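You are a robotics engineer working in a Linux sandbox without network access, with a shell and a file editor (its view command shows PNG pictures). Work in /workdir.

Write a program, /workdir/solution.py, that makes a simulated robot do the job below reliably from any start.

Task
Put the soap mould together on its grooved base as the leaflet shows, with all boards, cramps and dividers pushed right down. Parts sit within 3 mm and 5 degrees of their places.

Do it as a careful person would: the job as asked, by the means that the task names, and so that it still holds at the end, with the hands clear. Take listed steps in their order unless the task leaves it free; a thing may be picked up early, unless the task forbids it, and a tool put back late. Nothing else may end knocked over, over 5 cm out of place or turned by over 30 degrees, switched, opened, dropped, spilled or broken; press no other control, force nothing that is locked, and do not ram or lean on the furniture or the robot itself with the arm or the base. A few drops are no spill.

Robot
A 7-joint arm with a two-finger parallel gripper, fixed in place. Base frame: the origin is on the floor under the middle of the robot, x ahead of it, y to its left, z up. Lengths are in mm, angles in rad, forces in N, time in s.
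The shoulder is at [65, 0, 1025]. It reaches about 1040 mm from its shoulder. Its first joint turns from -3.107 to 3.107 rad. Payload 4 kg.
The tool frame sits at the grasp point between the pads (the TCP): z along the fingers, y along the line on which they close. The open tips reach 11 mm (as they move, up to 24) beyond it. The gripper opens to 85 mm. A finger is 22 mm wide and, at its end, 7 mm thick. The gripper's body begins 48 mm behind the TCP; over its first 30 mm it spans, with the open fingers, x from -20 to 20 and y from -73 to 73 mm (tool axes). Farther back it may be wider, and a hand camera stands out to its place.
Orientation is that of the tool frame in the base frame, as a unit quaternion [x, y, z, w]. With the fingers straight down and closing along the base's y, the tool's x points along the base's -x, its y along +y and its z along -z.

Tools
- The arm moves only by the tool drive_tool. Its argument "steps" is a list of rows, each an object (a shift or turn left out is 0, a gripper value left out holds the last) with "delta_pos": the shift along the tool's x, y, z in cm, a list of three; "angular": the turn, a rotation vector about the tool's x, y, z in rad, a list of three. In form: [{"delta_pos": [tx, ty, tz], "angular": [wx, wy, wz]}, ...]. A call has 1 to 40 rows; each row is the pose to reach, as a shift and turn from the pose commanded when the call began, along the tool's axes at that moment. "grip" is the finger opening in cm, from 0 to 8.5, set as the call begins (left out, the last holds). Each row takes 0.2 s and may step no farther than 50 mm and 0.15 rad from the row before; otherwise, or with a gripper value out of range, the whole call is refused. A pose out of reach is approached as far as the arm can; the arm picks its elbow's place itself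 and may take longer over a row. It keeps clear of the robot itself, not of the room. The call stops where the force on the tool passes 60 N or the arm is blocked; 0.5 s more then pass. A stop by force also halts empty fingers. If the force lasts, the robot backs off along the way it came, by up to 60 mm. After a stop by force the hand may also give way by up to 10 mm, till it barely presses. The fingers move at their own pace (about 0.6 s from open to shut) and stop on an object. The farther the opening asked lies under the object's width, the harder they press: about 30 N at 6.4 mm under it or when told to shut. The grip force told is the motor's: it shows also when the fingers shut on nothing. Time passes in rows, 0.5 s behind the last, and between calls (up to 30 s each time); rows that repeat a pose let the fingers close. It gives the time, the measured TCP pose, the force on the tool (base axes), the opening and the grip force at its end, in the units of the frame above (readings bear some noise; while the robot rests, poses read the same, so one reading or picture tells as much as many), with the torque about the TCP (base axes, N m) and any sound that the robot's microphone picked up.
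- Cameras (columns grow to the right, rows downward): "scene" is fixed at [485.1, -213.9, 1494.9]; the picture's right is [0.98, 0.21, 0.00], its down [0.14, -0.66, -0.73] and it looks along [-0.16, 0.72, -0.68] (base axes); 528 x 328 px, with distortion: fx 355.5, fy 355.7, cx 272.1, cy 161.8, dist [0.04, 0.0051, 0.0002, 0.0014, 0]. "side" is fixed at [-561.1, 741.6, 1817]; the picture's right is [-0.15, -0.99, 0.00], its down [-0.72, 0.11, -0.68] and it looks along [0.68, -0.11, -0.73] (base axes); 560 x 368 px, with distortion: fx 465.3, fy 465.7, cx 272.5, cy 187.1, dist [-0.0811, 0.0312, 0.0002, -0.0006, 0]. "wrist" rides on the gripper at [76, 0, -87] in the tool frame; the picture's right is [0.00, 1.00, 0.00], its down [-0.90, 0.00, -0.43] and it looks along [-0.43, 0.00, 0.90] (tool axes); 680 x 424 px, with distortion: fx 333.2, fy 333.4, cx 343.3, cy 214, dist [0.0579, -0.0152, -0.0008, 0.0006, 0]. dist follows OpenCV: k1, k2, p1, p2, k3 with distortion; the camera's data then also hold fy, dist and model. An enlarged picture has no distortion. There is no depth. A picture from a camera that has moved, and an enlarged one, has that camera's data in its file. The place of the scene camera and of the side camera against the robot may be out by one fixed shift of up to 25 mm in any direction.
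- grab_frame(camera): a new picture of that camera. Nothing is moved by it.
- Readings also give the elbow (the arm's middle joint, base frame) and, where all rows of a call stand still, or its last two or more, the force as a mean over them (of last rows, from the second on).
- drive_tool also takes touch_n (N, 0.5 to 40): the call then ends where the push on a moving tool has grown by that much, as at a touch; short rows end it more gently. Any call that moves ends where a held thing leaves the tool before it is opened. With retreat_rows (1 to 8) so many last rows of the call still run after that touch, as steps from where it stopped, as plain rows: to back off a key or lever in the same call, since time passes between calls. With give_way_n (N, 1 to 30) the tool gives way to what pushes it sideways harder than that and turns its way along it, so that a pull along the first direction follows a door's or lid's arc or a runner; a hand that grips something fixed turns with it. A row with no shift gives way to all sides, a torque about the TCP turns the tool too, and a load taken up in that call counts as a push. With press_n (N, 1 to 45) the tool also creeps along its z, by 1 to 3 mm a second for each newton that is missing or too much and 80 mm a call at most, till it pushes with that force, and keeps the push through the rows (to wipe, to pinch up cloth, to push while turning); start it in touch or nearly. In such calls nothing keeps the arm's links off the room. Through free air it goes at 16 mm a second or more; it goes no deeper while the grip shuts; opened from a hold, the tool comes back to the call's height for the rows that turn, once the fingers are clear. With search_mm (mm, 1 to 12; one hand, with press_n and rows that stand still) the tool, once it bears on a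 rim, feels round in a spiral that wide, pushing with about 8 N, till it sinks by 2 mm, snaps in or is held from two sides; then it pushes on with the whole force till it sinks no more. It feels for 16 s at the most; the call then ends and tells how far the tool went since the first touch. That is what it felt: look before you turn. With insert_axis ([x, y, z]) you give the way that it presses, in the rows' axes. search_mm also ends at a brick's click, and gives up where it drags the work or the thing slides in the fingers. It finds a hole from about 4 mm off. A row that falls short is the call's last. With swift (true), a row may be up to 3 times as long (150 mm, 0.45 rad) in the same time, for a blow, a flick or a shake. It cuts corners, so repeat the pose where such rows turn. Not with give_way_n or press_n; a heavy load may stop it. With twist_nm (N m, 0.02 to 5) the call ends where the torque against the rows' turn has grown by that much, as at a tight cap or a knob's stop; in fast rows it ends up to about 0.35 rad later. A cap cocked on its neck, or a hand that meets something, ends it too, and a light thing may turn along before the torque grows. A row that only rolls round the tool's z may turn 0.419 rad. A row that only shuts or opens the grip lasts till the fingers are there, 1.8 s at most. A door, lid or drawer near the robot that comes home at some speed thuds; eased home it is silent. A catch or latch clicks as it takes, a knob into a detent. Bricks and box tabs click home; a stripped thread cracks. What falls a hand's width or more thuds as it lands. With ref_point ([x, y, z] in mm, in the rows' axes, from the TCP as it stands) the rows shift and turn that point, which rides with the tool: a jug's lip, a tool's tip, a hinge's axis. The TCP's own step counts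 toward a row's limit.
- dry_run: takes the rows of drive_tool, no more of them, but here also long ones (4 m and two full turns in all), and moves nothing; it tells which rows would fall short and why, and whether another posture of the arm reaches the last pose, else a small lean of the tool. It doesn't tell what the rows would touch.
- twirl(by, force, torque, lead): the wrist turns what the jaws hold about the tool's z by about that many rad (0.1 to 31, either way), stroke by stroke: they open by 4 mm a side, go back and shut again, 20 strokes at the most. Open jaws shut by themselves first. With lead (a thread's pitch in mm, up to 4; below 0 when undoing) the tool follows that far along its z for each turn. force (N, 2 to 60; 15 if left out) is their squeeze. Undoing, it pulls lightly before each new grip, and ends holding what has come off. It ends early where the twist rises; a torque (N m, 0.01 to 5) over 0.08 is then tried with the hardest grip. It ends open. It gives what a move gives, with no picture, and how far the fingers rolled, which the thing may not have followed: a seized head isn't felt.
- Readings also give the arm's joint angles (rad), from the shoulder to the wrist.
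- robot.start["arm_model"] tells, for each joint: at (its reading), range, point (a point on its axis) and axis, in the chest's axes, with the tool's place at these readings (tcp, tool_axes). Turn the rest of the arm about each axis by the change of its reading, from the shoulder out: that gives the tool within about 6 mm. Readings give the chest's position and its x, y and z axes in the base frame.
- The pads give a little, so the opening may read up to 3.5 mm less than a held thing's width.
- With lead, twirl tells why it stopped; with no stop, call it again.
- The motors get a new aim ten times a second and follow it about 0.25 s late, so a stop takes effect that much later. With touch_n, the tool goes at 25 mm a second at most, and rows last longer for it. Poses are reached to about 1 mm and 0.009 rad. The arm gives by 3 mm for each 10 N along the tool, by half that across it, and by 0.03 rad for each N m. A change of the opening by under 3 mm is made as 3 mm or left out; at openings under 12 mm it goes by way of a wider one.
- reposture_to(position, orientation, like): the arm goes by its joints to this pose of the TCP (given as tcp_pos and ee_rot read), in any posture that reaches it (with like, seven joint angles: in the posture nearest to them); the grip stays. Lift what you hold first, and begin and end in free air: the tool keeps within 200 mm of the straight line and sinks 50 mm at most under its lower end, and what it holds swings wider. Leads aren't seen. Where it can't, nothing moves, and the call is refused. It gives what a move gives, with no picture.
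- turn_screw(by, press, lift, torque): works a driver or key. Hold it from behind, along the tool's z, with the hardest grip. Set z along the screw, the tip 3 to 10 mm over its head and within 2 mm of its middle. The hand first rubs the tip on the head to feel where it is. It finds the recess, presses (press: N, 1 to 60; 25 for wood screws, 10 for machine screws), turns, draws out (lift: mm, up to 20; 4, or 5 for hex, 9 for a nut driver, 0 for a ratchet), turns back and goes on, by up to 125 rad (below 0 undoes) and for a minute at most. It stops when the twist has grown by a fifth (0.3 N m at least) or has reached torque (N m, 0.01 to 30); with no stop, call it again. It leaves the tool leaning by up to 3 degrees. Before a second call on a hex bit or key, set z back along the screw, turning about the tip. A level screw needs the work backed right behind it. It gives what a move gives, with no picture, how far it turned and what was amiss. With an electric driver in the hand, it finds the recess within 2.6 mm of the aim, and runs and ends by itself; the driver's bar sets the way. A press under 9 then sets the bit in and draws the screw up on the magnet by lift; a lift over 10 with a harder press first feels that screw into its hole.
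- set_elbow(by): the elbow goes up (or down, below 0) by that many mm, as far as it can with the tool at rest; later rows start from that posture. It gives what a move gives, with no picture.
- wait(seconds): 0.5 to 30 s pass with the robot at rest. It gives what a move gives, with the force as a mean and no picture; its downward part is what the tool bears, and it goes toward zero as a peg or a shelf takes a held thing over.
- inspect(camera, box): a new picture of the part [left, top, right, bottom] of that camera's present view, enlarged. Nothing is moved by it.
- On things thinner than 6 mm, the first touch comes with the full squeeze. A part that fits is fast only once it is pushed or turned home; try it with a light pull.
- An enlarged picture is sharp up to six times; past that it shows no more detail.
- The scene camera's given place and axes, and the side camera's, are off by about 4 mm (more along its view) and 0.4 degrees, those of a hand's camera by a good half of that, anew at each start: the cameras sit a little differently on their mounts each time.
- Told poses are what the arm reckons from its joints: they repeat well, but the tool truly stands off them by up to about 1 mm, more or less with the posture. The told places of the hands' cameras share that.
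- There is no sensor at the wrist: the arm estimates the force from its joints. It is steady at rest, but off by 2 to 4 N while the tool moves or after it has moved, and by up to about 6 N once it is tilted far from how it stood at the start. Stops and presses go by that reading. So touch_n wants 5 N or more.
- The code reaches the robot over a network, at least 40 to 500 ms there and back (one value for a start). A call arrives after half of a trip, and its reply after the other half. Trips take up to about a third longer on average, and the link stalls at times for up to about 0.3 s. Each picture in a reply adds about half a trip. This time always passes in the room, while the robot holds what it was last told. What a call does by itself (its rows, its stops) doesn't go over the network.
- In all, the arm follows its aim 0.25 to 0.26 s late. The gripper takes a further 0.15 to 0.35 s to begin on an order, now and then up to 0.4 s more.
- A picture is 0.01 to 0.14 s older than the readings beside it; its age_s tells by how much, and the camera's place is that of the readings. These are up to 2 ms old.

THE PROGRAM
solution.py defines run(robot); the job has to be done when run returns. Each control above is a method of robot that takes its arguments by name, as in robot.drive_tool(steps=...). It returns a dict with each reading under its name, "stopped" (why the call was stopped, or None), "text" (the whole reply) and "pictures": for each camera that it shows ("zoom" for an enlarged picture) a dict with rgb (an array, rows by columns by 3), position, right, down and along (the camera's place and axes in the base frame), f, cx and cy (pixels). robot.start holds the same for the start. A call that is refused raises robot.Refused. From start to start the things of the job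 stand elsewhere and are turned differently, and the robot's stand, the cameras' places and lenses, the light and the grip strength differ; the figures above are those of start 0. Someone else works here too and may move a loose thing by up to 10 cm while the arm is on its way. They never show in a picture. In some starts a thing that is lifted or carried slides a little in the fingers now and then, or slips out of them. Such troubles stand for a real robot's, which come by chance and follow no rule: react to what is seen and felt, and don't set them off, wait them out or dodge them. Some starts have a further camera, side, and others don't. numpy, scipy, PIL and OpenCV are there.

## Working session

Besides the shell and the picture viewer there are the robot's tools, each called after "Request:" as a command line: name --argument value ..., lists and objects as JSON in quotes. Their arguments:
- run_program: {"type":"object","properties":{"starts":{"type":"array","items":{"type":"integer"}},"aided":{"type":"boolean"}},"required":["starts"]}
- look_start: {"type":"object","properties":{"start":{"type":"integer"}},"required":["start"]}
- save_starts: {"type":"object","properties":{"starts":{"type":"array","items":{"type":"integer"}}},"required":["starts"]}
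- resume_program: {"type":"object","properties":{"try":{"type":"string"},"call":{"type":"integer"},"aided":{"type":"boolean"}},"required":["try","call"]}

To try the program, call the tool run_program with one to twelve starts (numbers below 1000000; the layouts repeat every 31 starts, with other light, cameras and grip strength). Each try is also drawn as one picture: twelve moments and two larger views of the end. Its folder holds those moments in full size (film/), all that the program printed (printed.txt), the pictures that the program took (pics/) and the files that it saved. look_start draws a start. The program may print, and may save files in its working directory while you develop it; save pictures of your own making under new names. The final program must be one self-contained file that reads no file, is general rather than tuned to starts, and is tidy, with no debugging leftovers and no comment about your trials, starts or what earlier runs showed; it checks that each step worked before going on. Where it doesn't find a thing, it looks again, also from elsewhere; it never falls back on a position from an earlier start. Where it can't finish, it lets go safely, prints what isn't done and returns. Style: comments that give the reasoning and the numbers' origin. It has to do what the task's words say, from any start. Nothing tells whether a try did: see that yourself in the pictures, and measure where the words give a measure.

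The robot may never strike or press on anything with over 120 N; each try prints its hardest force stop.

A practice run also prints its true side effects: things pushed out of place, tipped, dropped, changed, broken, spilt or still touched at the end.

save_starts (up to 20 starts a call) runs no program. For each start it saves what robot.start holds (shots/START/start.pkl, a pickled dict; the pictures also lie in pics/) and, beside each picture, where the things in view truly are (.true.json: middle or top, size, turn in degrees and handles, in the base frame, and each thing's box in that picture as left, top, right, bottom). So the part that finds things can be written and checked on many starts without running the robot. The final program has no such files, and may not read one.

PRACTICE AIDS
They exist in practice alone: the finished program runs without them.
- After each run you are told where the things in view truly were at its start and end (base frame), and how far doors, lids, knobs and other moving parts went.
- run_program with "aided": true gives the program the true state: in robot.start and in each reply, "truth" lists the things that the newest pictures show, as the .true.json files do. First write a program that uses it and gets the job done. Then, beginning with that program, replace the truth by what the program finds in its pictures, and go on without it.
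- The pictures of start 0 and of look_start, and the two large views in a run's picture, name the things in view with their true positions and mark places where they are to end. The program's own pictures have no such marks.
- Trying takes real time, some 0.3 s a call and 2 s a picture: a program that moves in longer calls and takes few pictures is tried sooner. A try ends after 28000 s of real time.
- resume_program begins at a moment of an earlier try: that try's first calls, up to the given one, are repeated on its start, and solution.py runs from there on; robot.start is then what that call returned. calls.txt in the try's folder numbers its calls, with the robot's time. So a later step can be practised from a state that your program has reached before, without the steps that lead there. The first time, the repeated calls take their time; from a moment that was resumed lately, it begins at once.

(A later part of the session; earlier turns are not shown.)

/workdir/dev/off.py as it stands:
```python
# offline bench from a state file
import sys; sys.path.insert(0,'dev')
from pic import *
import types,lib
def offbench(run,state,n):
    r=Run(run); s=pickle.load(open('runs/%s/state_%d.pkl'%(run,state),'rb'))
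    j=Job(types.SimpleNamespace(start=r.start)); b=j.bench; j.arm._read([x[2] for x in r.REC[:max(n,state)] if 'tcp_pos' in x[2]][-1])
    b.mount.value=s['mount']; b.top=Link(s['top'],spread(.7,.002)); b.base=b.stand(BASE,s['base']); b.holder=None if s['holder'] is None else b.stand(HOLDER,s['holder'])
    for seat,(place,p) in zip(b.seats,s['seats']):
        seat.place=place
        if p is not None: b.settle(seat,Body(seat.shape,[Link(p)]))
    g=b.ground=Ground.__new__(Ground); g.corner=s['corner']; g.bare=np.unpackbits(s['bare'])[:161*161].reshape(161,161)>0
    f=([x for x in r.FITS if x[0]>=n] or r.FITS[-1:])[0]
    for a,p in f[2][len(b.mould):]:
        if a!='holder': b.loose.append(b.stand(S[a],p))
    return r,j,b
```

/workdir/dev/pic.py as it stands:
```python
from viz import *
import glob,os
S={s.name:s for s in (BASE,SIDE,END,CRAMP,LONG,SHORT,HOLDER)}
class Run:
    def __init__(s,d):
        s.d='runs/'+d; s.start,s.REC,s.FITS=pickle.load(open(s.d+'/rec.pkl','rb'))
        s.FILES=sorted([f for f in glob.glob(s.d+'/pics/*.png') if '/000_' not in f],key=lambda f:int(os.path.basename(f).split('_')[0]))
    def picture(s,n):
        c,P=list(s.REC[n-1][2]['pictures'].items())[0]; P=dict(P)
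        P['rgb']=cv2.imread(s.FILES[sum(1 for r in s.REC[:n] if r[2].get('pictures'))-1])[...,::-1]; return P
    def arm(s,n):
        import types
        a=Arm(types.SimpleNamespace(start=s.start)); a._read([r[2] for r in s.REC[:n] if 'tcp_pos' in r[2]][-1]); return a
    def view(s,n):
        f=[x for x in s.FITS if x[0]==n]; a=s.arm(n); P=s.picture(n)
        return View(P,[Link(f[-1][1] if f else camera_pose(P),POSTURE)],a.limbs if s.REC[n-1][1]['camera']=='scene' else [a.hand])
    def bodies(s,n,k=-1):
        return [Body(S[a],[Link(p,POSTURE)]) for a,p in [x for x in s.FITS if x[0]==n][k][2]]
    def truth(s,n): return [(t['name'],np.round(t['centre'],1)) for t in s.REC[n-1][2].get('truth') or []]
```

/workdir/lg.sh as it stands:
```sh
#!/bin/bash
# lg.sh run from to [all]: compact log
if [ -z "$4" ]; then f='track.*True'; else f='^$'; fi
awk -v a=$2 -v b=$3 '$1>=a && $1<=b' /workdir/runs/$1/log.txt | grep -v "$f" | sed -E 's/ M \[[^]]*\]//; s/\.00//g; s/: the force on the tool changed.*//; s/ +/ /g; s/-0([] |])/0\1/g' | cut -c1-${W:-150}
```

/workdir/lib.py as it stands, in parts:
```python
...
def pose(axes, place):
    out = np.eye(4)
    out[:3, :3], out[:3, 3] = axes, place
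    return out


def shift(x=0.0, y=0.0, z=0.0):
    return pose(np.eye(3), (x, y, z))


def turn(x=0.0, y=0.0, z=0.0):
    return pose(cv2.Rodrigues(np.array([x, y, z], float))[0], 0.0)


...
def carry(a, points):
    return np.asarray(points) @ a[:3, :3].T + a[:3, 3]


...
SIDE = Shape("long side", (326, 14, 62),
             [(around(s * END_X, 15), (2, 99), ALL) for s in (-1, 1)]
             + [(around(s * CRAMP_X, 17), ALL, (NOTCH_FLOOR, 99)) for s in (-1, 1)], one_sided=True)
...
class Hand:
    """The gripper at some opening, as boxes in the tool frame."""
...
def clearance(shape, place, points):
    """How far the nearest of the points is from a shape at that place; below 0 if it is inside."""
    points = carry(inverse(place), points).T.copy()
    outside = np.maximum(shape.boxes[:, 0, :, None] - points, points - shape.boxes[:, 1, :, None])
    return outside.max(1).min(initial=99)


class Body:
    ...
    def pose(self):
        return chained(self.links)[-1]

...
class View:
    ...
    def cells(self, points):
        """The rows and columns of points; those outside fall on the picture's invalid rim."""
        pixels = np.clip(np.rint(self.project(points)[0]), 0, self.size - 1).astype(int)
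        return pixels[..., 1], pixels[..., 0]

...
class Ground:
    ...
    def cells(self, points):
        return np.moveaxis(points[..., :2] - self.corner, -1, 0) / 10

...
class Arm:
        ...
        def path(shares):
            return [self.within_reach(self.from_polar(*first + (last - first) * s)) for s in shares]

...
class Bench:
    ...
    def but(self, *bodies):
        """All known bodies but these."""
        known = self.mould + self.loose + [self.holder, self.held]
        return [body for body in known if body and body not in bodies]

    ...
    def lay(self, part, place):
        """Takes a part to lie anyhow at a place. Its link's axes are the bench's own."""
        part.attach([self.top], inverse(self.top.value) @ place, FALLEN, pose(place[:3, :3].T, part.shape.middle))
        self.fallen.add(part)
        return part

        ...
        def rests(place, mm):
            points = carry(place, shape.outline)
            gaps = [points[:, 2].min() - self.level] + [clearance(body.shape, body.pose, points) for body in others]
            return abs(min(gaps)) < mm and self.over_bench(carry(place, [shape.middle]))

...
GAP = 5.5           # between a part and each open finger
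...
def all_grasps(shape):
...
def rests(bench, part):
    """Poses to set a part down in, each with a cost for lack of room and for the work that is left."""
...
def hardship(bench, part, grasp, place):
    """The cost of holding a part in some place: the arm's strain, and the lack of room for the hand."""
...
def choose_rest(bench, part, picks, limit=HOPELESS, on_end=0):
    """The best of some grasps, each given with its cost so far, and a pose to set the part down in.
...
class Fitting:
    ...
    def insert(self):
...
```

Request:
run_program --starts '[166,167,168,169,170,171,172,173,174,175,176,177]'

```text
start 166: the program ran to its end; ended at 7835 s after 3308 calls; force stops 0; side effects: none; picture: runs/048_start166/film.png
truly, at the start (base frame, mm): grooved mould base middle [378.0, 500.0, 757.0], turned -34.0 degrees; long mould side middle [185.0, 611.0, 778.0], turned 49.0 degrees; short mould end middle [9.0, 621.0, 774.0], turned 106.0 degrees; dark wooden cramp middle [361.0, 302.0, 768.0], turned 57.0 degrees; long mould side middle [147.0, 625.0, 778.0], turned 49.0 degrees; short mould end middle [151.0, 787.0, 774.0], turned -89.0 degrees; dark wooden cramp middle [214.0, 416.0, 768.0], turned 49.0 degrees; long white divider middle [585.0, 328.0, 789.0], turned 43.0 degrees; short white divider middle [616.0, 295.0, 789.0], turned -47.0 degrees; short white divider middle [647.0, 262.0, 789.0], turned -47.0 degrees; short white divider middle [678.0, 230.0, 789.0], turned -47.0 degrees; divider holder middle [632.0, 279.0, 761.0], turned -47.0 degrees
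truly, at the end (base frame, mm): grooved mould base middle [378.0, 500.0, 757.0], turned -34.0 degrees; long mould side middle [412.0, 552.0, 792.0], turned 146.0 degrees; short mould end middle [276.0, 569.0, 796.0], turned -33.0 degrees; dark wooden cramp middle [501.0, 419.0, 814.0], turned 147.0 degrees; long mould side middle [344.0, 448.0, 793.0], turned -34.0 degrees; short mould end middle [480.0, 432.0, 796.0], turned 147.0 degrees; dark wooden cramp middle [256.0, 582.0, 814.0], turned -33.0 degrees; long white divider middle [379.0, 500.0, 804.0], turned -34.0 degrees; short white divider middle [379.0, 500.0, 804.0], turned -34.0 degrees; short white divider middle [428.0, 467.0, 804.0], turned -34.0 degrees; short white divider middle [330.0, 533.0, 804.0], turned -34.0 degrees; divider holder middle [632.0, 279.0, 761.0], turned -47.0 degrees
real 8375 s ['66:row 26: held thing left tool; commanded ', '93:drag', '129:drag', '159:drag', '195:drag', '224:drag', '254:drag', '283:drag', '319:drag', '348:drag', '384:drag', "414:a long side can't be set up", '440:drag', '476:drag', '506:drag', '542:drag', '572:drag', '601:drag', '637:drag', '667:drag', '703:drag', '732:drag', "762:a long side can't be set up", '795:drag', '832:drag', '868:drag', '897:drag', '927:drag', '963:drag', '993:drag', '1022:drag', '1058:drag', '1095:drag', "1131:a long side can't be set up", '1164:drag', '1194:drag', '1230:drag', '1260:drag', '1296:drag', '1325:drag', '1355:drag', '1391:drag', '1427:drag', '1457:drag', "1493:a long side can't be set up", '1497:arm falls short', '1520:drag', '1549:drag', '1578:drag', '1608:drag', '1644:drag', '1674:drag', '1703:drag', '1732:drag', '1762:drag', '1791:drag', "1827:a long side can't be set up", '1854:drag', '1890:drag', '1920:drag', '1949:drag',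 '1978:drag', '2008:drag', '2044:drag', '2073:drag', '2102:drag', '2138:drag', "2175:a long side can't be set up", '2201:drag', '2230:drag', '2260:drag', '2296:drag', '2326:drag', '2362:drag', '2391:drag', '2421:drag', '2457:drag', '2486:drag', "2516:a long side can't be set up", '2549:drag', '2579:drag', '2608:drag', '2644:drag', '2674:drag', '2710:drag', '2740:drag', '2769:drag', '2818:down0', '2844:down2', "2857:a long side can't be set up"]

start 167: the program ran to its end; ended at 664 s after 453 calls; force stops 0; side effects: none; picture: runs/048_start167/film.png
truly, at the start (base frame, mm): grooved mould base middle [469.0, 463.0, 746.0], turned -46.0 degrees; long mould side middle [348.0, 649.0, 766.0], turned 43.0 degrees; short mould end middle [320.0, 388.0, 762.0], turned -114.0 degrees; dark wooden cramp middle [416.0, 260.0, 757.0], turned 67.0 degrees; long mould side middle [253.0, 620.0, 766.0], turned 40.0 degrees; short mould end middle [316.0, 753.0, 762.0], turned 151.0 degrees; dark wooden cramp middle [235.0, 378.0, 757.0], turned 34.0 degrees; long white divider middle [572.0, 189.0, 778.0], turned 61.0 degrees; short white divider middle [611.0, 167.0, 778.0], turned -29.0 degrees; short white divider middle [651.0, 145.0, 778.0], turned -29.0 degrees; short white divider middle [690.0, 123.0, 778.0], turned -29.0 degrees; divider holder middle [631.0, 156.0, 750.0], turned -29.0 degrees
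truly, at the end (base frame, mm): grooved mould base middle [469.0, 463.0, 746.0], turned -46.0 degrees; long mould side middle [514.0, 507.0, 781.0], turned 134.0 degrees; short mould end middle [384.0, 554.0, 784.0], turned -46.0 degrees; dark wooden cramp middle [570.0, 357.0, 802.0], turned -47.0 degrees; long mould side middle [424.0, 421.0, 781.0], turned -46.0 degrees; short mould end middle [553.0, 375.0, 784.0], turned 134.0 degrees; dark wooden cramp middle [367.0, 570.0, 802.0], turned -46.0 degrees; long white divider middle [469.0, 464.0, 792.0], turned -47.0 degrees; short white divider middle [469.0, 464.0, 792.0], turned -46.0 degrees; short white divider middle [429.0, 507.0, 792.0], turned -46.0 degrees; short white divider middle [510.0, 421.0, 792.0], turned -46.0 degrees; divider holder middle [631.0, 156.0, 750.0], turned -29.0 degrees; leaflet middle [732.0, 590.0, 868.0], turned -51.0 degrees
real 799 s ['189:row 5: held thing left tool; commanded p']

start 168: the program ran to its end; ended at 570 s after 475 calls; force stops 0; side effects: none; picture: runs/048_start168/film.png
truly, at the start (base frame, mm): grooved mould base middle [332.0, 475.0, 747.0], turned -58.0 degrees; long mould side middle [180.0, 642.0, 767.0], turned 47.0 degrees; short mould end middle [-8.0, 692.0, 763.0], turned -146.0 degrees; dark wooden cramp middle [309.0, 261.0, 758.0], turned 49.0 degrees; long mould side middle [115.0, 641.0, 767.0], turned 44.0 degrees; short mould end middle [201.0, 869.0, 763.0], turned 62.0 degrees; dark wooden cramp middle [165.0, 431.0, 758.0], turned 41.0 degrees; long white divider middle [537.0, 338.0, 779.0], turned 33.0 degrees; short white divider middle [562.0, 301.0, 779.0], turned -57.0 degrees; short white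 divider middle [586.0, 263.0, 779.0], turned -57.0 degrees; short white divider middle [611.0, 225.0, 779.0], turned -57.0 degrees; divider holder middle [574.0, 282.0, 751.0], turned -57.0 degrees
truly, at the end (base frame, mm): grooved mould base middle [332.0, 475.0, 747.0], turned -58.0 degrees; long mould side middle [279.0, 442.0, 782.0], turned -58.0 degrees; short mould end middle [397.0, 371.0, 785.0], turned 122.0 degrees; dark wooden cramp middle [253.0, 599.0, 803.0], turned -58.0 degrees; long mould side middle [384.0, 508.0, 782.0], turned 122.0 degrees; short mould end middle [266.0, 579.0, 785.0], turned -58.0 degrees; dark wooden cramp middle [410.0, 351.0, 803.0], turned 122.0 degrees; long white divider middle [331.0, 476.0, 793.0], turned 122.0 degrees; short white divider middle [300.0, 526.0, 793.0], turned 122.0 degrees; short white divider middle [331.0, 476.0, 793.0], turned 122.0 degrees; short white divider middle [362.0, 427.0, 793.0], turned -58.0 degrees; divider holder middle [574.0, 282.0, 751.0], turned -57.0 degrees
real 762 s

start 169: the program ran to its end; ended at 541 s after 471 calls; force stops 0; side effects: none; picture: runs/048_start169/film.png
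truly, at the start (base frame, mm): grooved mould base middle [520.0, 461.0, 747.0], turned -53.0 degrees; long mould side middle [365.0, 632.0, 767.0], turned 44.0 degrees; short mould end middle [166.0, 627.0, 763.0], turned -73.0 degrees; dark wooden cramp middle [462.0, 266.0, 758.0], turned 50.0 degrees; long mould side middle [334.0, 659.0, 767.0], turned 43.0 degrees; short mould end middle [305.0, 712.0, 763.0], turned -61.0 degrees; dark wooden cramp middle [343.0, 413.0, 758.0], turned 46.0 degrees; long white divider middle [671.0, 258.0, 779.0], turned 45.0 degrees; short white divider middle [703.0, 227.0, 779.0], turned -45.0 degrees; short white divider middle [735.0, 195.0, 779.0], turned -45.0 degrees; short white divider middle [767.0, 164.0, 779.0], turned -45.0 degrees
truly, at the end (base frame, mm): grooved mould base middle [520.0, 461.0, 747.0], turned -53.0 degrees; long mould side middle [471.0, 423.0, 782.0], turned -53.0 degrees; short mould end middle [595.0, 362.0, 785.0], turned 127.0 degrees; dark wooden cramp middle [433.0, 578.0, 803.0], turned -53.0 degrees; long mould side middle [571.0, 498.0, 782.0], turned 127.0 degrees; short mould end middle [448.0, 560.0, 785.0], turned -54.0 degrees; dark wooden cramp middle [608.0, 343.0, 803.0], turned -53.0 degrees; long white divider middle [521.0, 461.0, 793.0], turned 127.0 degrees; short white divider middle [556.0, 414.0, 793.0], turned -53.0 degrees; short white divider middle [486.0, 509.0, 793.0], turned -53.0 degrees; short white divider middle [521.0, 461.0, 793.0], turned -54.0 degrees; divider holder middle [719.0, 211.0, 751.0], turned -45.0 degrees
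real 722 s ['403:proud divider']

start 170: the program ran to its end; ended at 706 s after 594 calls; force stops 0; side effects: none; picture: runs/048_start170/film.png
truly, at the start (base frame, mm): grooved mould base middle [480.0, 447.0, 742.0], turned -38.0 degrees; long mould side middle [324.0, 616.0, 762.0], turned 47.0 degrees; short mould end middle [118.0, 581.0, 758.0], turned 7.0 degrees; dark wooden cramp middle [411.0, 230.0, 753.0], turned -124.0 degrees; long mould side middle [244.0, 583.0, 762.0], turned 49.0 degrees; short mould end middle [75.0, 665.0, 758.0], turned -55.0 degrees; dark wooden cramp middle [259.0, 393.0, 753.0], turned 36.0 degrees; long white divider middle [638.0, 216.0, 774.0], turned 70.0 degrees; short white divider middle [680.0, 201.0, 774.0], turned -20.0 degrees; short white divider middle [723.0, 186.0, 774.0], turned -20.0 degrees; short white divider middle [765.0, 171.0, 774.0], turned -20.0 degrees
truly, at the end (base frame, mm): grooved mould base middle [480.0, 448.0, 742.0], turned -38.0 degrees; long mould side middle [443.0, 398.0, 777.0], turned -38.0 degrees; short mould end middle [384.0, 523.0, 780.0], turned -38.0 degrees; dark wooden cramp middle [364.0, 537.0, 798.0], turned 142.0 degrees; long mould side middle [518.0, 497.0, 777.0], turned 142.0 degrees; short mould end middle [578.0, 373.0, 780.0], turned 142.0 degrees; dark wooden cramp middle [597.0, 358.0, 798.0], turned 142.0 degrees; long white divider middle [480.0, 448.0, 788.0], turned -38.0 degrees; short white divider middle [527.0, 412.0, 788.0], turned -38.0 degrees; short white divider middle [480.0, 448.0, 788.0], turned -38.0 degrees; short white divider middle [434.0, 484.0, 788.0], turned -38.0 degrees; divider holder middle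 [701.0, 194.0, 746.0], turned -20.0 degrees; leaflet middle [702.0, 571.0, 863.0], turned -50.0 degrees
real 845 s ['103:row 9: held thing left tool; commanded p', '240:row 9: held thing left tool; commanded p', '279:down0', '305:down2', '404:row 6: held thing left tool; commanded p']

start 171: the program ran to its end; ended at 731 s after 562 calls; force stops 0; side effects: none; picture: runs/048_start171/film.png
truly, at the start (base frame, mm): grooved mould base middle [428.0, 424.0, 750.0], turned -47.0 degrees; long mould side middle [218.0, 534.0, 770.0], turned 44.0 degrees; short mould end middle [10.0, 598.0, 767.0], turned 62.0 degrees; dark wooden cramp middle [457.0, 155.0, 761.0], turned 48.0 degrees; long mould side middle [193.0, 636.0, 770.0], turned 42.0 degrees; short mould end middle [92.0, 681.0, 767.0], turned -73.0 degrees; dark wooden cramp middle [304.0, 307.0, 761.0], turned 61.0 degrees; long white divider middle [595.0, 227.0, 782.0], turned 59.0 degrees; short white divider middle [634.0, 204.0, 782.0], turned -31.0 degrees; short white divider middle [672.0, 181.0, 782.0], turned -31.0 degrees; short white divider middle [711.0, 157.0, 782.0], turned -31.0 degrees
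truly, at the end (base frame, mm): grooved mould base middle [428.0, 424.0, 750.0], turned -47.0 degrees; long mould side middle [382.0, 382.0, 785.0], turned -47.0 degrees; short mould end middle [343.0, 515.0, 789.0], turned -47.0 degrees; dark wooden cramp middle [328.0, 532.0, 806.0], turned -47.0 degrees; long mould side middle [473.0, 466.0, 785.0], turned 133.0 degrees; short mould end middle [511.0, 335.0, 789.0], turned 133.0 degrees; dark wooden cramp middle [527.0, 316.0, 806.0], turned -47.0 degrees; long white divider middle [427.0, 425.0, 796.0], turned 133.0 degrees; short white divider middle [467.0, 382.0, 796.0], turned -47.0 degrees; short white divider middle [427.0, 425.0, 796.0], turned 133.0 degrees; short white divider middle [387.0, 468.0, 796.0], turned 132.0 degrees; divider holder middle [653.0, 192.0, 754.0], turned -31.0 degrees; leaflet middle [655.0, 573.0, 872.0], turned -42.0 degrees
real 947 s ['35:row 7: held thing left tool; commanded p', '530:divider@49']

start 172: the program ran to its end; ended at 479 s after 501 calls; force stops 0; side effects: none; picture: runs/048_start172/film.png
truly, at the start (base frame, mm): grooved mould base middle [612.0, 78.0, 754.0], turned -93.0 degrees; long mould side middle [601.0, 297.0, 774.0], turned -5.0 degrees; short mould end middle [479.0, 452.0, 770.0], turned 88.0 degrees; dark wooden cramp middle [483.0, 60.0, 765.0], turned 5.0 degrees; long mould side middle [615.0, 371.0, 774.0], turned 2.0 degrees; short mould end middle [627.0, 491.0, 770.0], turned -53.0 degrees; dark wooden cramp middle [417.0, 172.0, 765.0], turned 14.0 degrees; long white divider middle [535.0, -186.0, 786.0], turned 6.0 degrees; short white divider middle [540.0, -231.0, 786.0], turned -84.0 degrees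; short white divider middle [545.0, -276.0, 786.0], turned -84.0 degrees; short white divider middle [550.0, -321.0, 786.0], turned -84.0 degrees; divider holder middle [542.0, -253.0, 758.0], turned -84.0 degrees
truly, at the end (base frame, mm): grooved mould base middle [612.0, 79.0, 754.0], turned -93.0 degrees; long mould side middle [674.0, 76.0, 789.0], turned 88.0 degrees; short mould end middle [606.0, -43.0, 792.0], turned 87.0 degrees; dark wooden cramp middle [619.0, 226.0, 810.0], turned -93.0 degrees; long mould side middle [550.0, 82.0, 789.0], turned -93.0 degrees; short mould end middle [617.0, 202.0, 792.0], turned -93.0 degrees; dark wooden cramp middle [605.0, -68.0, 810.0], turned -93.0 degrees; long white divider middle [612.0, 81.0, 800.0], turned 87.0 degrees; short white divider middle [615.0, 140.0, 800.0], turned 87.0 degrees; short white divider middle [609.0, 22.0, 800.0], turned -92.0 degrees; short white divider middle [612.0, 81.0, 800.0], turned 87.0 degrees; divider holder middle [542.0, -253.0, 758.0], turned -84.0 degrees
real 685 s ['368:divider@69']

start 173: the program ran to its end; ended at 657 s after 437 calls; force stops 0; side effects: none; picture: runs/048_start173/film.png
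truly, at the start (base frame, mm): grooved mould base middle [496.0, 498.0, 744.0], turned -38.0 degrees; long mould side middle [325.0, 645.0, 764.0], turned 48.0 degrees; short mould end middle [140.0, 638.0, 760.0], turned 133.0 degrees; dark wooden cramp middle [456.0, 284.0, 755.0], turned 42.0 degrees; long mould side middle [264.0, 670.0, 764.0], turned 51.0 degrees; short mould end middle [165.0, 747.0, 760.0], turned -44.0 degrees; dark wooden cramp middle [328.0, 451.0, 755.0], turned -134.0 degrees; long white divider middle [639.0, 305.0, 776.0], turned 46.0 degrees; short white divider middle [672.0, 274.0, 776.0], turned -44.0 degrees; short white divider middle [705.0, 243.0, 776.0], turned -44.0 degrees; short white divider middle [737.0, 212.0, 776.0], turned -44.0 degrees
truly, at the end (base frame, mm): grooved mould base middle [496.0, 498.0, 744.0], turned -38.0 degrees; long mould side middle [534.0, 548.0, 779.0], turned 142.0 degrees; short mould end middle [593.0, 424.0, 782.0], turned 143.0 degrees; dark wooden cramp middle [612.0, 409.0, 800.0], turned -38.0 degrees; long mould side middle [458.0, 450.0, 779.0], turned -38.0 degrees; short mould end middle [399.0, 574.0, 782.0], turned -38.0 degrees; dark wooden cramp middle [380.0, 589.0, 800.0], turned -38.0 degrees; long white divider middle [496.0, 499.0, 790.0], turned 142.0 degrees; short white divider middle [496.0, 499.0, 790.0], turned -38.0 degrees; short white divider middle [542.0, 463.0, 790.0], turned -38.0 degrees; short white divider middle [449.0, 535.0, 790.0], turned -38.0 degrees; divider holder middle [688.0, 259.0, 748.0], turned -44.0 degrees
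real 826 s

start 174: the program ran to its end; ended at 520 s after 507 calls; force stops 0; side effects: none; picture: runs/048_start174/film.png
truly, at the start (base frame, mm): grooved mould base middle [653.0, 120.0, 756.0], turned -88.0 degrees; long mould side middle [587.0, 345.0, 776.0], turned 1.0 degrees; short mould end middle [414.0, 459.0, 772.0], turned 176.0 degrees; dark wooden cramp middle [440.0, 90.0, 767.0], turned -167.0 degrees; long mould side middle [623.0, 406.0, 776.0], turned 3.0 degrees; short mould end middle [605.0, 504.0, 772.0], turned 115.0 degrees; dark wooden cramp middle [487.0, 188.0, 767.0], turned -176.0 degrees; long white divider middle [633.0, -122.0, 788.0], turned 6.0 degrees; short white divider middle [638.0, -167.0, 788.0], turned -84.0 degrees; short white divider middle [642.0, -211.0, 788.0], turned -84.0 degrees; short white divider middle [647.0, -256.0, 788.0], turned -84.0 degrees; divider holder middle [640.0, -189.0, 760.0], turned -84.0 degrees
truly, at the end (base frame, mm): grooved mould base middle [653.0, 120.0, 756.0], turned -88.0 degrees; long mould side middle [590.0, 118.0, 791.0], turned -88.0 degrees; short mould end middle [649.0, 243.0, 794.0], turned -88.0 degrees; dark wooden cramp middle [648.0, 267.0, 812.0], turned -88.0 degrees; long mould side middle [715.0, 122.0, 791.0], turned 92.0 degrees; short mould end middle [657.0, -3.0, 794.0], turned 92.0 degrees; dark wooden cramp middle [658.0, -27.0, 812.0], turned 92.0 degrees; long white divider middle [653.0, 121.0, 802.0], turned 92.0 degrees; short white divider middle [651.0, 180.0, 802.0], turned -88.0 degrees; short white divider middle [653.0, 120.0, 802.0], turned 92.0 degrees; short white divider middle [656.0, 62.0, 802.0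], turned 92.0 degrees; divider holder middle [640.0, -189.0, 760.0], turned -84.0 degrees
real 724 s ['64:ng side@15', '366:square -3.3']

start 175: the program ran to its end; ended at 528 s after 483 calls; force stops 0; side effects: none; picture: runs/048_start175/film.png
truly, at the start (base frame, mm): grooved mould base middle [319.0, 541.0, 755.0], turned -37.0 degrees; long mould side middle [103.0, 626.0, 775.0], turned 48.0 degrees; short mould end middle [63.0, 849.0, 771.0], turned -51.0 degrees; dark wooden cramp middle [273.0, 328.0, 766.0], turned -119.0 degrees; long mould side middle [62.0, 670.0, 775.0], turned 57.0 degrees; short mould end middle [-61.0, 691.0, 771.0], turned 147.0 degrees; dark wooden cramp middle [150.0, 487.0, 766.0], turned 40.0 degrees; long white divider middle [482.0, 309.0, 787.0], turned 73.0 degrees; short white divider middle [525.0, 295.0, 787.0], turned -17.0 degrees; short white divider middle [568.0, 282.0, 787.0], turned -17.0 degrees; short white divider middle [611.0, 269.0, 787.0], turned -17.0 degrees
truly, at the end (base frame, mm): grooved mould base middle [319.0, 541.0, 755.0], turned -37.0 degrees; long mould side middle [356.0, 591.0, 790.0], turned 144.0 degrees; short mould end middle [220.0, 614.0, 794.0], turned -36.0 degrees; dark wooden cramp middle [437.0, 454.0, 811.0], turned -37.0 degrees; long mould side middle [282.0, 491.0, 790.0], turned -37.0 degrees; short mould end middle [418.0, 468.0, 794.0], turned 144.0 degrees; dark wooden cramp middle [201.0, 628.0, 811.0], turned -36.0 degrees; long white divider middle [319.0, 541.0, 801.0], turned -37.0 degrees; short white divider middle [271.0, 577.0, 801.0], turned 143.0 degrees; short white divider middle [319.0, 541.0, 801.0], turned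 -37.0 degrees; short white divider middle [366.0, 506.0, 801.0], turned -37.0 degrees; divider holder middle [546.0, 289.0, 759.0], turned -17.0 degrees; leaflet middle [551.0, 713.0, 877.0], turned -55.0 degrees
real 725 s

start 176: the program ran to its end; ended at 496 s after 477 calls; force stops 0; side effects: none; picture: runs/048_start176/film.png
truly, at the start (base frame, mm): grooved mould base middle [520.0, 460.0, 748.0], turned 134.0 degrees; long mould side middle [289.0, 540.0, 768.0], turned 45.0 degrees; short mould end middle [158.0, 568.0, 765.0], turned 118.0 degrees; dark wooden cramp middle [389.0, 180.0, 759.0], turned 40.0 degrees; long mould side middle [285.0, 596.0, 768.0], turned 42.0 degrees; short mould end middle [302.0, 777.0, 765.0], turned -19.0 degrees; dark wooden cramp middle [345.0, 350.0, 759.0], turned 148.0 degrees; long white divider middle [640.0, 240.0, 780.0], turned 48.0 degrees; short white divider middle [673.0, 210.0, 780.0], turned -42.0 degrees; short white divider middle [707.0, 180.0, 780.0], turned -42.0 degrees; short white divider middle [741.0, 150.0, 780.0], turned -42.0 degrees
truly, at the end (base frame, mm): grooved mould base middle [520.0, 460.0, 748.0], turned 134.0 degrees; long mould side middle [475.0, 417.0, 783.0], turned -46.0 degrees; short mould end middle [606.0, 373.0, 787.0], turned 134.0 degrees; dark wooden cramp middle [418.0, 565.0, 804.0], turned 134.0 degrees; long mould side middle [565.0, 503.0, 783.0], turned 134.0 degrees; short mould end middle [434.0, 549.0, 787.0], turned -46.0 degrees; dark wooden cramp middle [623.0, 355.0, 804.0], turned 134.0 degrees; long white divider middle [521.0, 460.0, 794.0], turned 134.0 degrees; short white divider middle [562.0, 418.0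, 794.0], turned -44.0 degrees; short white divider middle [479.0, 502.0, 794.0], turned 134.0 degrees; short white divider middle [520.0, 460.0, 794.0], turned 134.0 degrees; divider holder middle [690.0, 195.0, 752.0], turned -42.0 degrees; leaflet middle [759.0, 540.0, 870.0], turned -54.0 degrees
real 701 s ['264:proud divider']

start 177: the program ran to its end; ended at 561 s after 481 calls; force stops 0; side effects: none; picture: runs/048_start177/film.png
truly, at the start (base frame, mm): grooved mould base middle [417.0, 486.0, 758.0], turned -36.0 degrees; long mould side middle [220.0, 615.0, 778.0], turned 50.0 degrees; short mould end middle [67.0, 619.0, 775.0], turned -1.0 degrees; dark wooden cramp middle [438.0, 285.0, 769.0], turned 57.0 degrees; long mould side middle [209.0, 662.0, 778.0], turned 52.0 degrees; short mould end middle [118.0, 729.0, 775.0], turned -142.0 degrees; dark wooden cramp middle [278.0, 382.0, 769.0], turned -139.0 degrees; long white divider middle [678.0, 348.0, 790.0], turned 33.0 degrees; short white divider middle [702.0, 310.0, 790.0], turned -57.0 degrees; short white divider middle [726.0, 272.0, 790.0], turned -57.0 degrees; short white divider middle [751.0, 234.0, 790.0], turned -57.0 degrees
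truly, at the end (base frame, mm): grooved mould base middle [417.0, 486.0, 758.0], turned -36.0 degrees; long mould side middle [381.0, 436.0, 793.0], turned -36.0 degrees; short mould end middle [318.0, 558.0, 797.0], turned -36.0 degrees; dark wooden cramp middle [298.0, 572.0, 814.0], turned 144.0 degrees; long mould side middle [454.0, 536.0, 793.0], turned 144.0 degrees; short mould end middle [518.0, 415.0, 797.0], turned 144.0 degrees; dark wooden cramp middle [537.0, 401.0, 814.0], turned 144.0 degrees; long white divider middle [418.0, 486.0, 804.0], turned -35.0 degrees; short white divider middle [417.0, 486.0, 804.0], turned -36.0 degrees; short white divider middle [370.0, 520.0, 804.0], turned -35.0 degrees; short white divider middle [466.0, 452.0, 804.0], turned -35.0 degrees; divider holder middle [714.0, 291.0, 762.0], turned -57.0 degrees
real 786 s ['24:arm falls short']
```

```bash
cd /workdir && grep "EXAMINE\|DRAG" runs/048_start166/log.txt | cut -c1-100 | sed 's/ miss None//;s/EXAMINE long side True//' | awk 'NR<=22 || NR>150'; W=150 ./lg.sh 048_start166 92 99 all | grep -v SURVEY;  W=150 ./lg.sh 048_start166 129 134 all | grep -v SURVEY; ls runs/048_start166/pics | sed -n 95,125p | tr '\n' ' '; cat dev/show.py
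```

```text
  93  154.7  [448.0 600.6 754.1] up [-0.    1.   -0.01]
  93  154.7 DRAG [448.0 600.6 754.1] [66.1 -22.9 0.0]
 122  230.4  [513.0 577.3 754.0] up [-0.  1. -0.]
 129  239.1 EXAMINE cramp True [214.9 416.3 768.4] up [-0.    0.02  1.  ]
 129  239.1 DRAG [513.0 577.3 754.0] [-74.1 51.1 0.0]
 159  334.8  [438.8 628.1 754.0] up [-0.  1. -0.]
 159  334.8 DRAG [438.8 628.1 754.0] [75.1 -49.6 0.0]
 188  426.2  [513.7 578.7 754.1] up [-0.  1. -0.]
 195  434.0 EXAMINE cramp True [361.8 301.5 768.6] up [-0.01  0.    1.  ]
 195  434.0 DRAG [513.7 578.7 754.1] [-74.3 50.8 0.0]
 224  520.4  [439.4 629.3 753.9] up [-0.  1. -0.]
 224  520.4 DRAG [439.4 629.3 753.9] [46.8 -52.1 0.0]
 254  614.9  [485.5 577.4 754.0] up [-0.  1. -0.]
 254  614.9 DRAG [485.5 577.4 754.0] [-61.1 66.1 0.0]
 283  687.7  [423.6 643.7 754.1] up [-0.  1. -0.]
 283  687.7 DRAG [423.6 643.7 754.1] [54.1 -58.9 0.0]
 312  778.7  [477.9 584.1 754.1] up [-0.    1.   -0.01]
 319  787.0 EXAMINE cramp True [214.9 416.4 768.3] up [-0.    0.01  1.  ]
 319  787.0 DRAG [477.9 584.1 754.1] [-61.2 66.0 0.0]
 348  860.9  [418.3 650.3 754.0] up [-0.  1. -0.]
 348  860.9 DRAG [418.3 650.3 754.0] [54.6 -58.4 0.0]
 377  948.0  [471.0 594.9 754.1] up [-0.  1. -0.]
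2138 5548.1 DRAG [470.8 619.7 754.0] [-78.1 44.7 0.0]
2168 5650.1  [393.2 664.3 753.8] up [-0.  1. -0.]
2175 5657.8 EXAMINE cramp True [361.8 301.6 768.5] up [ 0. -0.  1.]
2201 5700.0  [393.1 664.1 754.0] up [-0.  1. -0.]
2201 5700.0 DRAG [393.1 664.1 754.0] [78.9 -43.2 0.0]
2230 5787.8  [471.9 621.6 754.2] up [-0.  1. -0.]
2230 5787.8 DRAG [471.9 621.6 754.2] [-78.5 44.0 0.0]
2260 5879.7  [392.3 665.0 754.1] up [-0.  1. -0.]
2260 5879.7 DRAG [392.3 665.0 754.1] [88.3 -47.0 0.0]
2289 5965.1  [480.1 618.5 754.0] up [-0.  1. -0.]
2296 5973.8 EXAMINE cramp True [214.9 416.4 768.2] up [-0.  0.  1.]
2296 5973.8 DRAG [480.1 618.5 754.0] [-67.7 17.7 0.0]
2326 6067.9  [412.1 636.8 753.8] up [-0.  1. -0.]
2326 6067.9 DRAG [412.1 636.8 753.8] [78.1 -44.8 0.0]
2355 6150.7  [491.2 592.3 754.1] up [-0.  1. -0.]
2362 6158.8 EXAMINE cramp True [361.8 301.6 768.6] up [-0.  0.  1.]
2362 6158.8 DRAG [491.2 592.3 754.1] [-77.1 46.5 0.0]
2391 6242.9  [414.6 640.3 754.1] up [-0.    1.   -0.01]
2391 6242.9 DRAG [414.6 640.3 754.1] [69.4 -39.8 0.0]
2421 6332.6  [483.9 600.9 754.0] up [-0.  1. -0.]
2421 6332.6 DRAG [483.9 600.9 754.0] [-77.7 45.4 0.0]
2450 6415.9  [406.6 648.1 754.0] up [-0.  1. -0.]
2457 6424.0 EXAMINE cramp True [214.8 416.4 768.3] up [-0.    0.01  1.  ]
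2457 6424.0 DRAG [406.6 648.1 754.0] [78.7 -43.6 0.0]
2486 6503.9  [486.1 605.5 754.3] up [-0.  1. -0.]
2486 6503.9 DRAG [486.1 605.5 754.3] [-77.9 45.1 0.0]
2516 6594.1  [407.9 650.9 753.9] up [-0.  1. -0.]
2542 6639.3  [408.1 650.9 754.0] up [-0.  1. -0.]
2549 6647.5 EXAMINE cramp True [214.7 416.4 768.4] up [ 0.   -0.01  1.  ]
2549 6647.5 DRAG [408.1 650.9 754.0] [69.6 -39.5 0.0]
2579 6738.1  [477.4 610.9 754.1] up [-0.  1. -0.]
2579 6738.1 DRAG [477.4 610.9 754.1] [-78.0 45.0 0.0]
2608 6822.4  [398.2 654.7 754.2] up [-0.  1. -0.]
2608 6822.4 DRAG [398.2 654.7 754.2] [78.8 -43.5 0.0]
2637 6904.7  [477.7 611.1 754.0] up [-0.  1. -0.]
2644 6913.4 EXAMINE cramp True [214.8 416.4 768.5] up [0.   0.01 1.  ]
2644 6913.4 DRAG [477.7 611.1 754.0] [-78.3 44.4 0.0]
2674 7008.3  [398.9 656.4 754.2] up [-0.  1. -0.]
2674 7008.3 DRAG [398.9 656.4 754.2] [78.8 -43.4 0.0]
2703 7090.7  [479.3 612.3 754.2] up [-0.  1. -0.]
2710 7099.1 EXAMINE cramp True [214.8 416.4 768.4] up [-0.    0.01  1.  ]
2710 7099.1 DRAG [479.3 612.3 754.2] [-78.3 44.3 0.0]
2740 7191.2  [401.1 656.7 754.0] up [-0.  1. -0.]
2740 7191.2 DRAG [401.1 656.7 754.0] [79.0 -43.1 0.0]
2769 7269.1  [477.8 613.4 754.0] up [-0.  1. -0.]
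2769 7269.1 DRAG [477.8 613.4 754.0] [50.6 -48.3 0.0]
2798 7335.5  [526.4 566.2 754.0] up [-0.  1. -0.]
2805 7344.0 EXAMINE cramp True [214.8 416.4 768.4] up [-0. -0.  1.]
 93 154.7 EXAMINE long side True [448.0 600.6 754.1] up [-0. 1. -0.01] miss None
 93 154.7 DRAG [448.0 600.6 754.1] [66.1 -22.9 0.0]
 94 172.8 drive [12.91 -0.04 -27.08|0 0 0]x6 F [-1.0 1.0 -0.2] w 0.0 
 95 176.0 drive [-8.04 -128.90 197.69|39 -444 -178]x12 {'grip': 0.0} F [-0.6 -0.8 -0.7] w 0.0 
 96 181.2 drive [0 0 60|0 0 0]x30 {'touch_n': 6.0} F [-1.1 -0.7 0.6] w 0.0 stopped in row 23
 97 183.6 drive [16.51 68.03 0.09|-2 24 0]x9 {'press_n': 10.0} F [-7.0 -1.5 9.9] w 0.0 
 98 185.5 drive [0 0 -45|-1 16 0]x6 F [-1.2 -0.1 0.2] w 0.0 
 99 187.9 drive [8.67 1.58 -215.74|-17 211 4]x9 F [-0.3 -0.4 -0.7] w 0.0 
 129 239.1 EXAMINE cramp True [214.9 416.3 768.4] up [-0. 0.02 1. ] miss None
 129 239.1 DRAG [513.0 577.3 754.0] [-74.1 51.1 0.0]
 130 268.4 drive [12.91 0 -27.08|0 0 0]x6 F [-0.2 0.0 -0.9] w 0.0 
 131 272.8 drive [263.56 12.91 327.19|-4 -409 17]x17 {'grip': 0.0} F [-0.6 -1.3 -0.1] w 0.0 
 132 277.9 drive [-2.16 0 59.96|0 0 0]x30 {'touch_n': 6.0} F [-0.3 -1.3 0.8] w 0.0 stopped in row 23
 133 280.9 drive [-5.44 -89.83 -0.32|0 0 0]x12 {'press_n': 10.0} F [2.0 -4.1 10.0] w 0.0 
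 134 282.6 drive [0 0 -45|0 0 0]x6 F [-0.3 0.2 -0.6] w 0.0 
100_wrist.json 100_wrist.png 1011_wrist.json 1011_wrist.png 1013_wrist.json 1013_wrist.png 1015_wrist.json 1015_wrist.png 1017_wrist.json 1017_wrist.png 1019_wrist.json 1019_wrist.png 1021_wrist.json 1021_wrist.png 1022_zoom.json 1022_zoom.png 1024_wrist.json 1024_wrist.png 1025_zoom.json 1025_zoom.png 1026_zoom.json 1026_zoom.png 1028_wrist.json 1028_wrist.png 1029_zoom.json 1029_zoom.png 1031_wrist.json 1031_wrist.png 1032_zoom.json 1032_zoom.png 1033_zoom.json # python3 dev/show.py run_dir cols scale call...   : overlays of the fitted state at those calls
from viz import *
import glob,json,os
d=sys.argv[1]; start,REC,FITS=pickle.load(open(d+'/rec.pkl','rb'))
S={s.name:s for s in (BASE,SIDE,END,CRAMP,LONG,SHORT,HOLDER)}
FILES=sorted([f for f in glob.glob(d+'/pics/*.png') if '/000_' not in f],key=lambda f:int(os.path.basename(f).split('_')[0]))
def picture(n):
    c,P=list(REC[n-1][2]['pictures'].items())[0]; P=dict(P)
    P['rgb']=cv2.imread(FILES[sum(1 for r in REC[:n] if r[2].get('pictures'))-1])[...,::-1]; return P
ims=[]
if os.path.exists('tmp/a.png'): os.remove('tmp/a.png')
for n in map(int,sys.argv[4:]):
    while not REC[n-1][2].get('pictures'): n-=1
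    f=[x for x in FITS if x[0]==n]
    v=View(picture(n),[Link(f[-1][1] if f else camera_pose(picture(n)),POSTURE)])
    im=draw(v,[Body(S[a],[Link(p,POSTURE)]) for a,p in (f[-1][2] if f else [])],scale=float(sys.argv[3]),col=(255,255,0))
    cv2.putText(im,str(n),(5,20),0,0.7,(0,255,255),2); ims.append(im)
mont(ims,'tmp/a.png',int(sys.argv[2]))
```

```bash
cd /workdir && cat > dev/plan166.py <<'E'
import sys; sys.path.insert(0,'dev')
from off import *
import glob
def setup(run='048_start166',st=None):
    sts=sorted(int(f.split('_')[-1][:-4]) for f in glob.glob('runs/%s/state_*.pkl'%run))
    r,j,b=offbench(run,sts[0],sts[0]-12)
    return r,j,b
def drawmap(b,extra=(),out='tmp/m.png'):
    g=b.ground; im=cv2.resize((g.bare.T*120+40).astype(np.uint8),None,fx=6,fy=6,interpolation=0); im=cv2.cvtColor(im,8)
    for x in list(b.but())+list(extra):
        h=cv2.convexHull(np.rint(g.cells(x.corners).T*6+3).astype(np.int32)); cv2.polylines(im,[h],True,(0,0,255) if x in b.fallen else (255,255,0),1)
    c=tuple(np.rint(g.cells(b.arm.shoulder)*6+3).astype(int).tolist())
    for R in (500,600,700): cv2.circle(im,c,int(R*.6),(0,255,255),1)
    cv2.imwrite(out,im[::-1])
if __name__=='__main__':
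    r,j,b=setup(); print([(x.shape.name,x.pose[:3,3].round()) for x in b.but()]); drawmap(b)
E
python3 dev/plan166.py; grep SURVEY runs/048_start166/log.txt | sed -n 2p | cut -c1-700; python3 dev/show.py runs/048_start166 1 0.8 89 93 && python3 -c "
import cv2,numpy as np
a=cv2.imread('tmp/a.png'); m=cv2.imread('tmp/m.png'); m=cv2.resize(m,(a.shape[0],)*2,interpolation=3); cv2.imwrite('tmp/a.png',np.hstack([a,m]))"
```

```text
[('base', array([379., 500., 747.])), ('long side', array([344., 449., 761.])), ('long side', array([185., 612., 747.])), ('long divider', array([586., 328., 755.])), ('cramp', array([215., 417., 747.])), ('cramp', array([362., 302., 747.])), ('short end', array([ 10., 622., 747.])), ('short end', array([152., 788., 747.])), ('short divider', array([648., 262., 755.])), ('short divider', array([617., 295., 755.])), ('short divider', array([678., 230., 755.])), ('holder', array([632., 279., 747.]))]
  93  154.7 SURVEY level 746.6 mount [-2.19 -0.87 2.57|-1 -3 -1] [('base', [378.0, 500.0, 747.0], 146), ('long divider', [586.0, 328.0, 755.0], 43), ('cramp', [215.0, 416.0, 747.0], 139), ('cramp', [361.0, 302.0, 747.0], 147), ('short end', [10.0, 622.0, 747.0], 16), ('short end', [151.0, 788.0, 747.0], -179), ('short divider', [616.0, 295.0, 755.0], -137), ('short divider', [647.0, 263.0, 755.0], 43), ('short divider', [678.0, 230.0, 755.0], -137), ('long side', [431.0, 575.0, 754.0], 146), ('holder', [632.0, 279.0, 747.0], -47)] seated 1
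```

View /workdir/tmp/a.png

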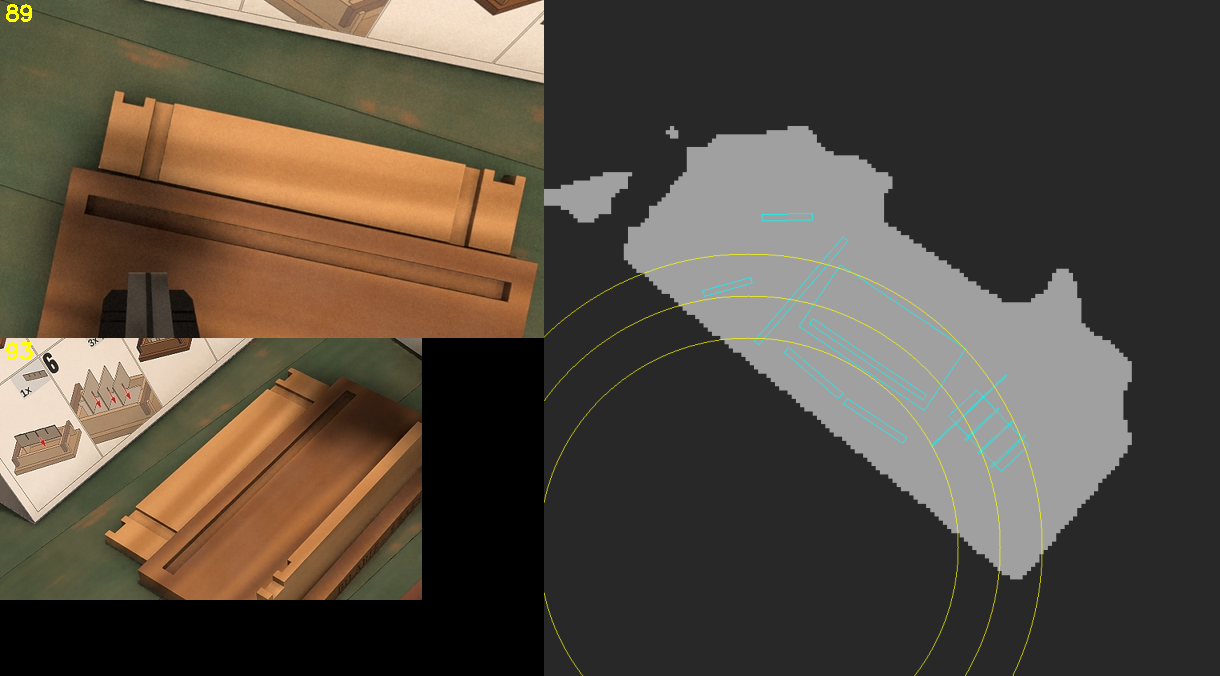

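```bash
cd /workdir && cat > dev/plan166b.py <<'E'
import sys; sys.path.insert(0,'dev')
from plan166 import *
import time
r,j,b=setup()
part=[x for x in b.loose if x.shape is SIDE][0]
def place_at(x,y): return shift(x,y,b.level+7)@turn(z=np.radians(146))@turn(x=np.pi/2)@shift(*-SIDE.middle)
def best(limit=1500):
    ways = [g for g in all_grasps(part.shape) if (part.pose @ g.tool)[2, 2] < -0.3 and clearance(Hand(g.width + 2 * GAP), g.tool, part.shape.outline) > 3]
    picks=[(g.cost + hardship(b, part, g, part.pose), g) for g in ways]
    p=choose_rest(b,part,picks,limit)
    if not p: return None
    g,pl=p; first=[c for c,x in picks if x is g][0]; left=min(c for c,x in rests(b,part) if np.allclose(x,pl)); h=hardship(b,part,g,pl)
    return 'total %.0f pick %.0f (min %.0f) rest %.0f put %.0f x %.0f pitch %.2f'%(first+left+h,first,min(c for c,_ in picks),left,h,g.x,g.pitch),carry(pl,SIDE.middle).round().tolist(),pl[2,:3].round().tolist()
if __name__=='__main__':
  for xy in ((448,600.6),(513,577),(438.8,628),(485.5,577),(393,664),(526.4,566.2),(300,715)):
    b.lay(part,place_at(*xy)); t=time.time(); print(xy,best(),'%.0fs'%(time.time()-t))
E
python3 dev/plan166b.py; cat dev/mc.py
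```

```text
(448, 600.6) ('total 662 pick 563 (min 333) rest 92 put 8 x 60 pitch 0.78', [156.0, 648.0, 910.0], [-1.0, 0.0, 0.0]) 2s
(513, 577) ('total 1036 pick 765 (min 723) rest 95 put 177 x -60 pitch -0.40', [156.0, 648.0, 910.0], [1.0, 0.0, -0.0]) 2s
(438.8, 628) ('total 1087 pick 819 (min 798) rest 92 put 177 x -60 pitch -0.40', [156.0, 648.0, 910.0], [-1.0, 0.0, 0.0]) 2s
(485.5, 577) ('total 599 pick 497 (min 364) rest 95 put 8 x -60 pitch -0.78', [156.0, 648.0, 910.0], [1.0, 0.0, -0.0]) 2s
(393, 664) ('total 1026 pick 927 (min 797) rest 92 put 8 x 60 pitch 0.78', [156.0, 648.0, 910.0], [-1.0, 0.0, 0.0]) 2s
(526.4, 566.2) ('total 875 pick 773 (min 602) rest 95 put 8 x -60 pitch -0.78', [156.0, 648.0, 910.0], [1.0, 0.0, -0.0]) 2s
(300, 715) ('total 497 pick 397 (min 397) rest 92 put 8 x 40 pitch 0.78', [156.0, 648.0, 910.0], [-1.0, 0.0, 0.0]) 2s
# Monte Carlo of the recovery planner: python3 dev/mc.py SHAPE count
import sys; sys.path.insert(0,'dev')
from off import *
import time
name,count=sys.argv[1],int(sys.argv[2]); shape=getattr(lib,name); rng=np.random.default_rng(int(sys.argv[3]) if len(sys.argv)>3 else 0)
runs=[d[5:] for d in sorted(glob.glob('runs/03[567]_*')) if os.path.exists(d+'/ground.pkl')]
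out=[]
for k in range(count):
    run=runs[rng.integers(len(runs))]; r=Run(run); j=Job(types.SimpleNamespace(start=r.start)); b=j.bench
    f=r.FITS[0][2]; b.top=Link(shift(*f[0][1][:3,3]),spread(1,.01)); b.base=b.stand(BASE,f[0][1])
    for a,p in f[1:]:
        if a=='holder': b.holder=b.stand(HOLDER,p)
        else: b.loose.append(b.stand(S[a],p))
    g=b.ground=Ground.__new__(Ground); g.bare,g.corner=pickle.load(open('runs/%s/ground.pkl'%run,'rb'))[:2]
    idx=[i for i,s in enumerate(b.seats) if s.shape is shape]; n=idx[rng.integers(len(idx))]
    for seat in b.seats[:n]:
        p=[p for p in b.loose if p.shape is seat.shape][0]; b.lay(p,b.base.pose@seat.place); b.settle(seat,p)
    part=[p for p in b.loose if p.shape is shape][0]; home=part.pose[:3,3].copy(); room=g.room(b.but(part))
    for _ in range(3000):
        c=home+(b.base.pose[:3,3]-home)*rng.uniform(0,1)**2+rng.normal(0,50,3); c[2]=b.level+shape.width/2
        place=shift(*c)@turn(z=heading(part.pose)+rng.normal(0,0.4))@turn(x=np.pi/2*rng.choice([-1,1]))@shift(*-shape.middle)
        if room(carry(place,shape.outline)).min()>3: break
    b.lay(part,place); seq=''; t=time.time(); pol=j.arm.polar(shift(*c)@turn(z=heading(place))@DOWN)
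    if len(sys.argv)>4 and k!=int(sys.argv[4]): continue
    hist=[part.corners]
    try:
        for _ in range(7):
            if part.upright: break
            plan=choose_turn(b,part)
            if plan: b.lay(part,plan[1]); seq+='EFU'[abs(plan[1][2,:3]).argmax()]
            else: b.lay(part,shift(*choose_drag(b,part))@part.pose); seq+='d'
            hist.append(part.corners)
    except Trouble: seq+='X'
    if not(len(seq)<5 and seq[-1]=='U'):
        im=cv2.cvtColor(cv2.resize(g.bare.T.astype(np.uint8)*100,None,fx=2.5,fy=2.5,interpolation=0),8)
        for cs,col in (([x.corners for x in b.but(part)],(0,255,255)),(hist[1:],(255,128,0)),(hist[:1],(0,0,255))):
            for c in cs: cv2.polylines(im,[cv2.convexHull(((c[:,:2]-g.corner)/4).astype(np.int32))],True,col)
        cv2.circle(im,tuple(((j.arm.shoulder[:2]-g.corner)/4).astype(int).tolist()),5,(0,0,255),-1)
        cv2.imwrite('tmp/mc_%s_%d.png'%(name,k),im[::-1][40:370,30:360])
    out.append(seq+('' if len(seq)<4 and seq[-1]=='U' else '(%d %s d%.0f y%.1f)'%(k,run[9:],pol[1],pol[3])))
    print(out[-1],end=' ',flush=True)
    if len(sys.argv)>4: break
print()
```

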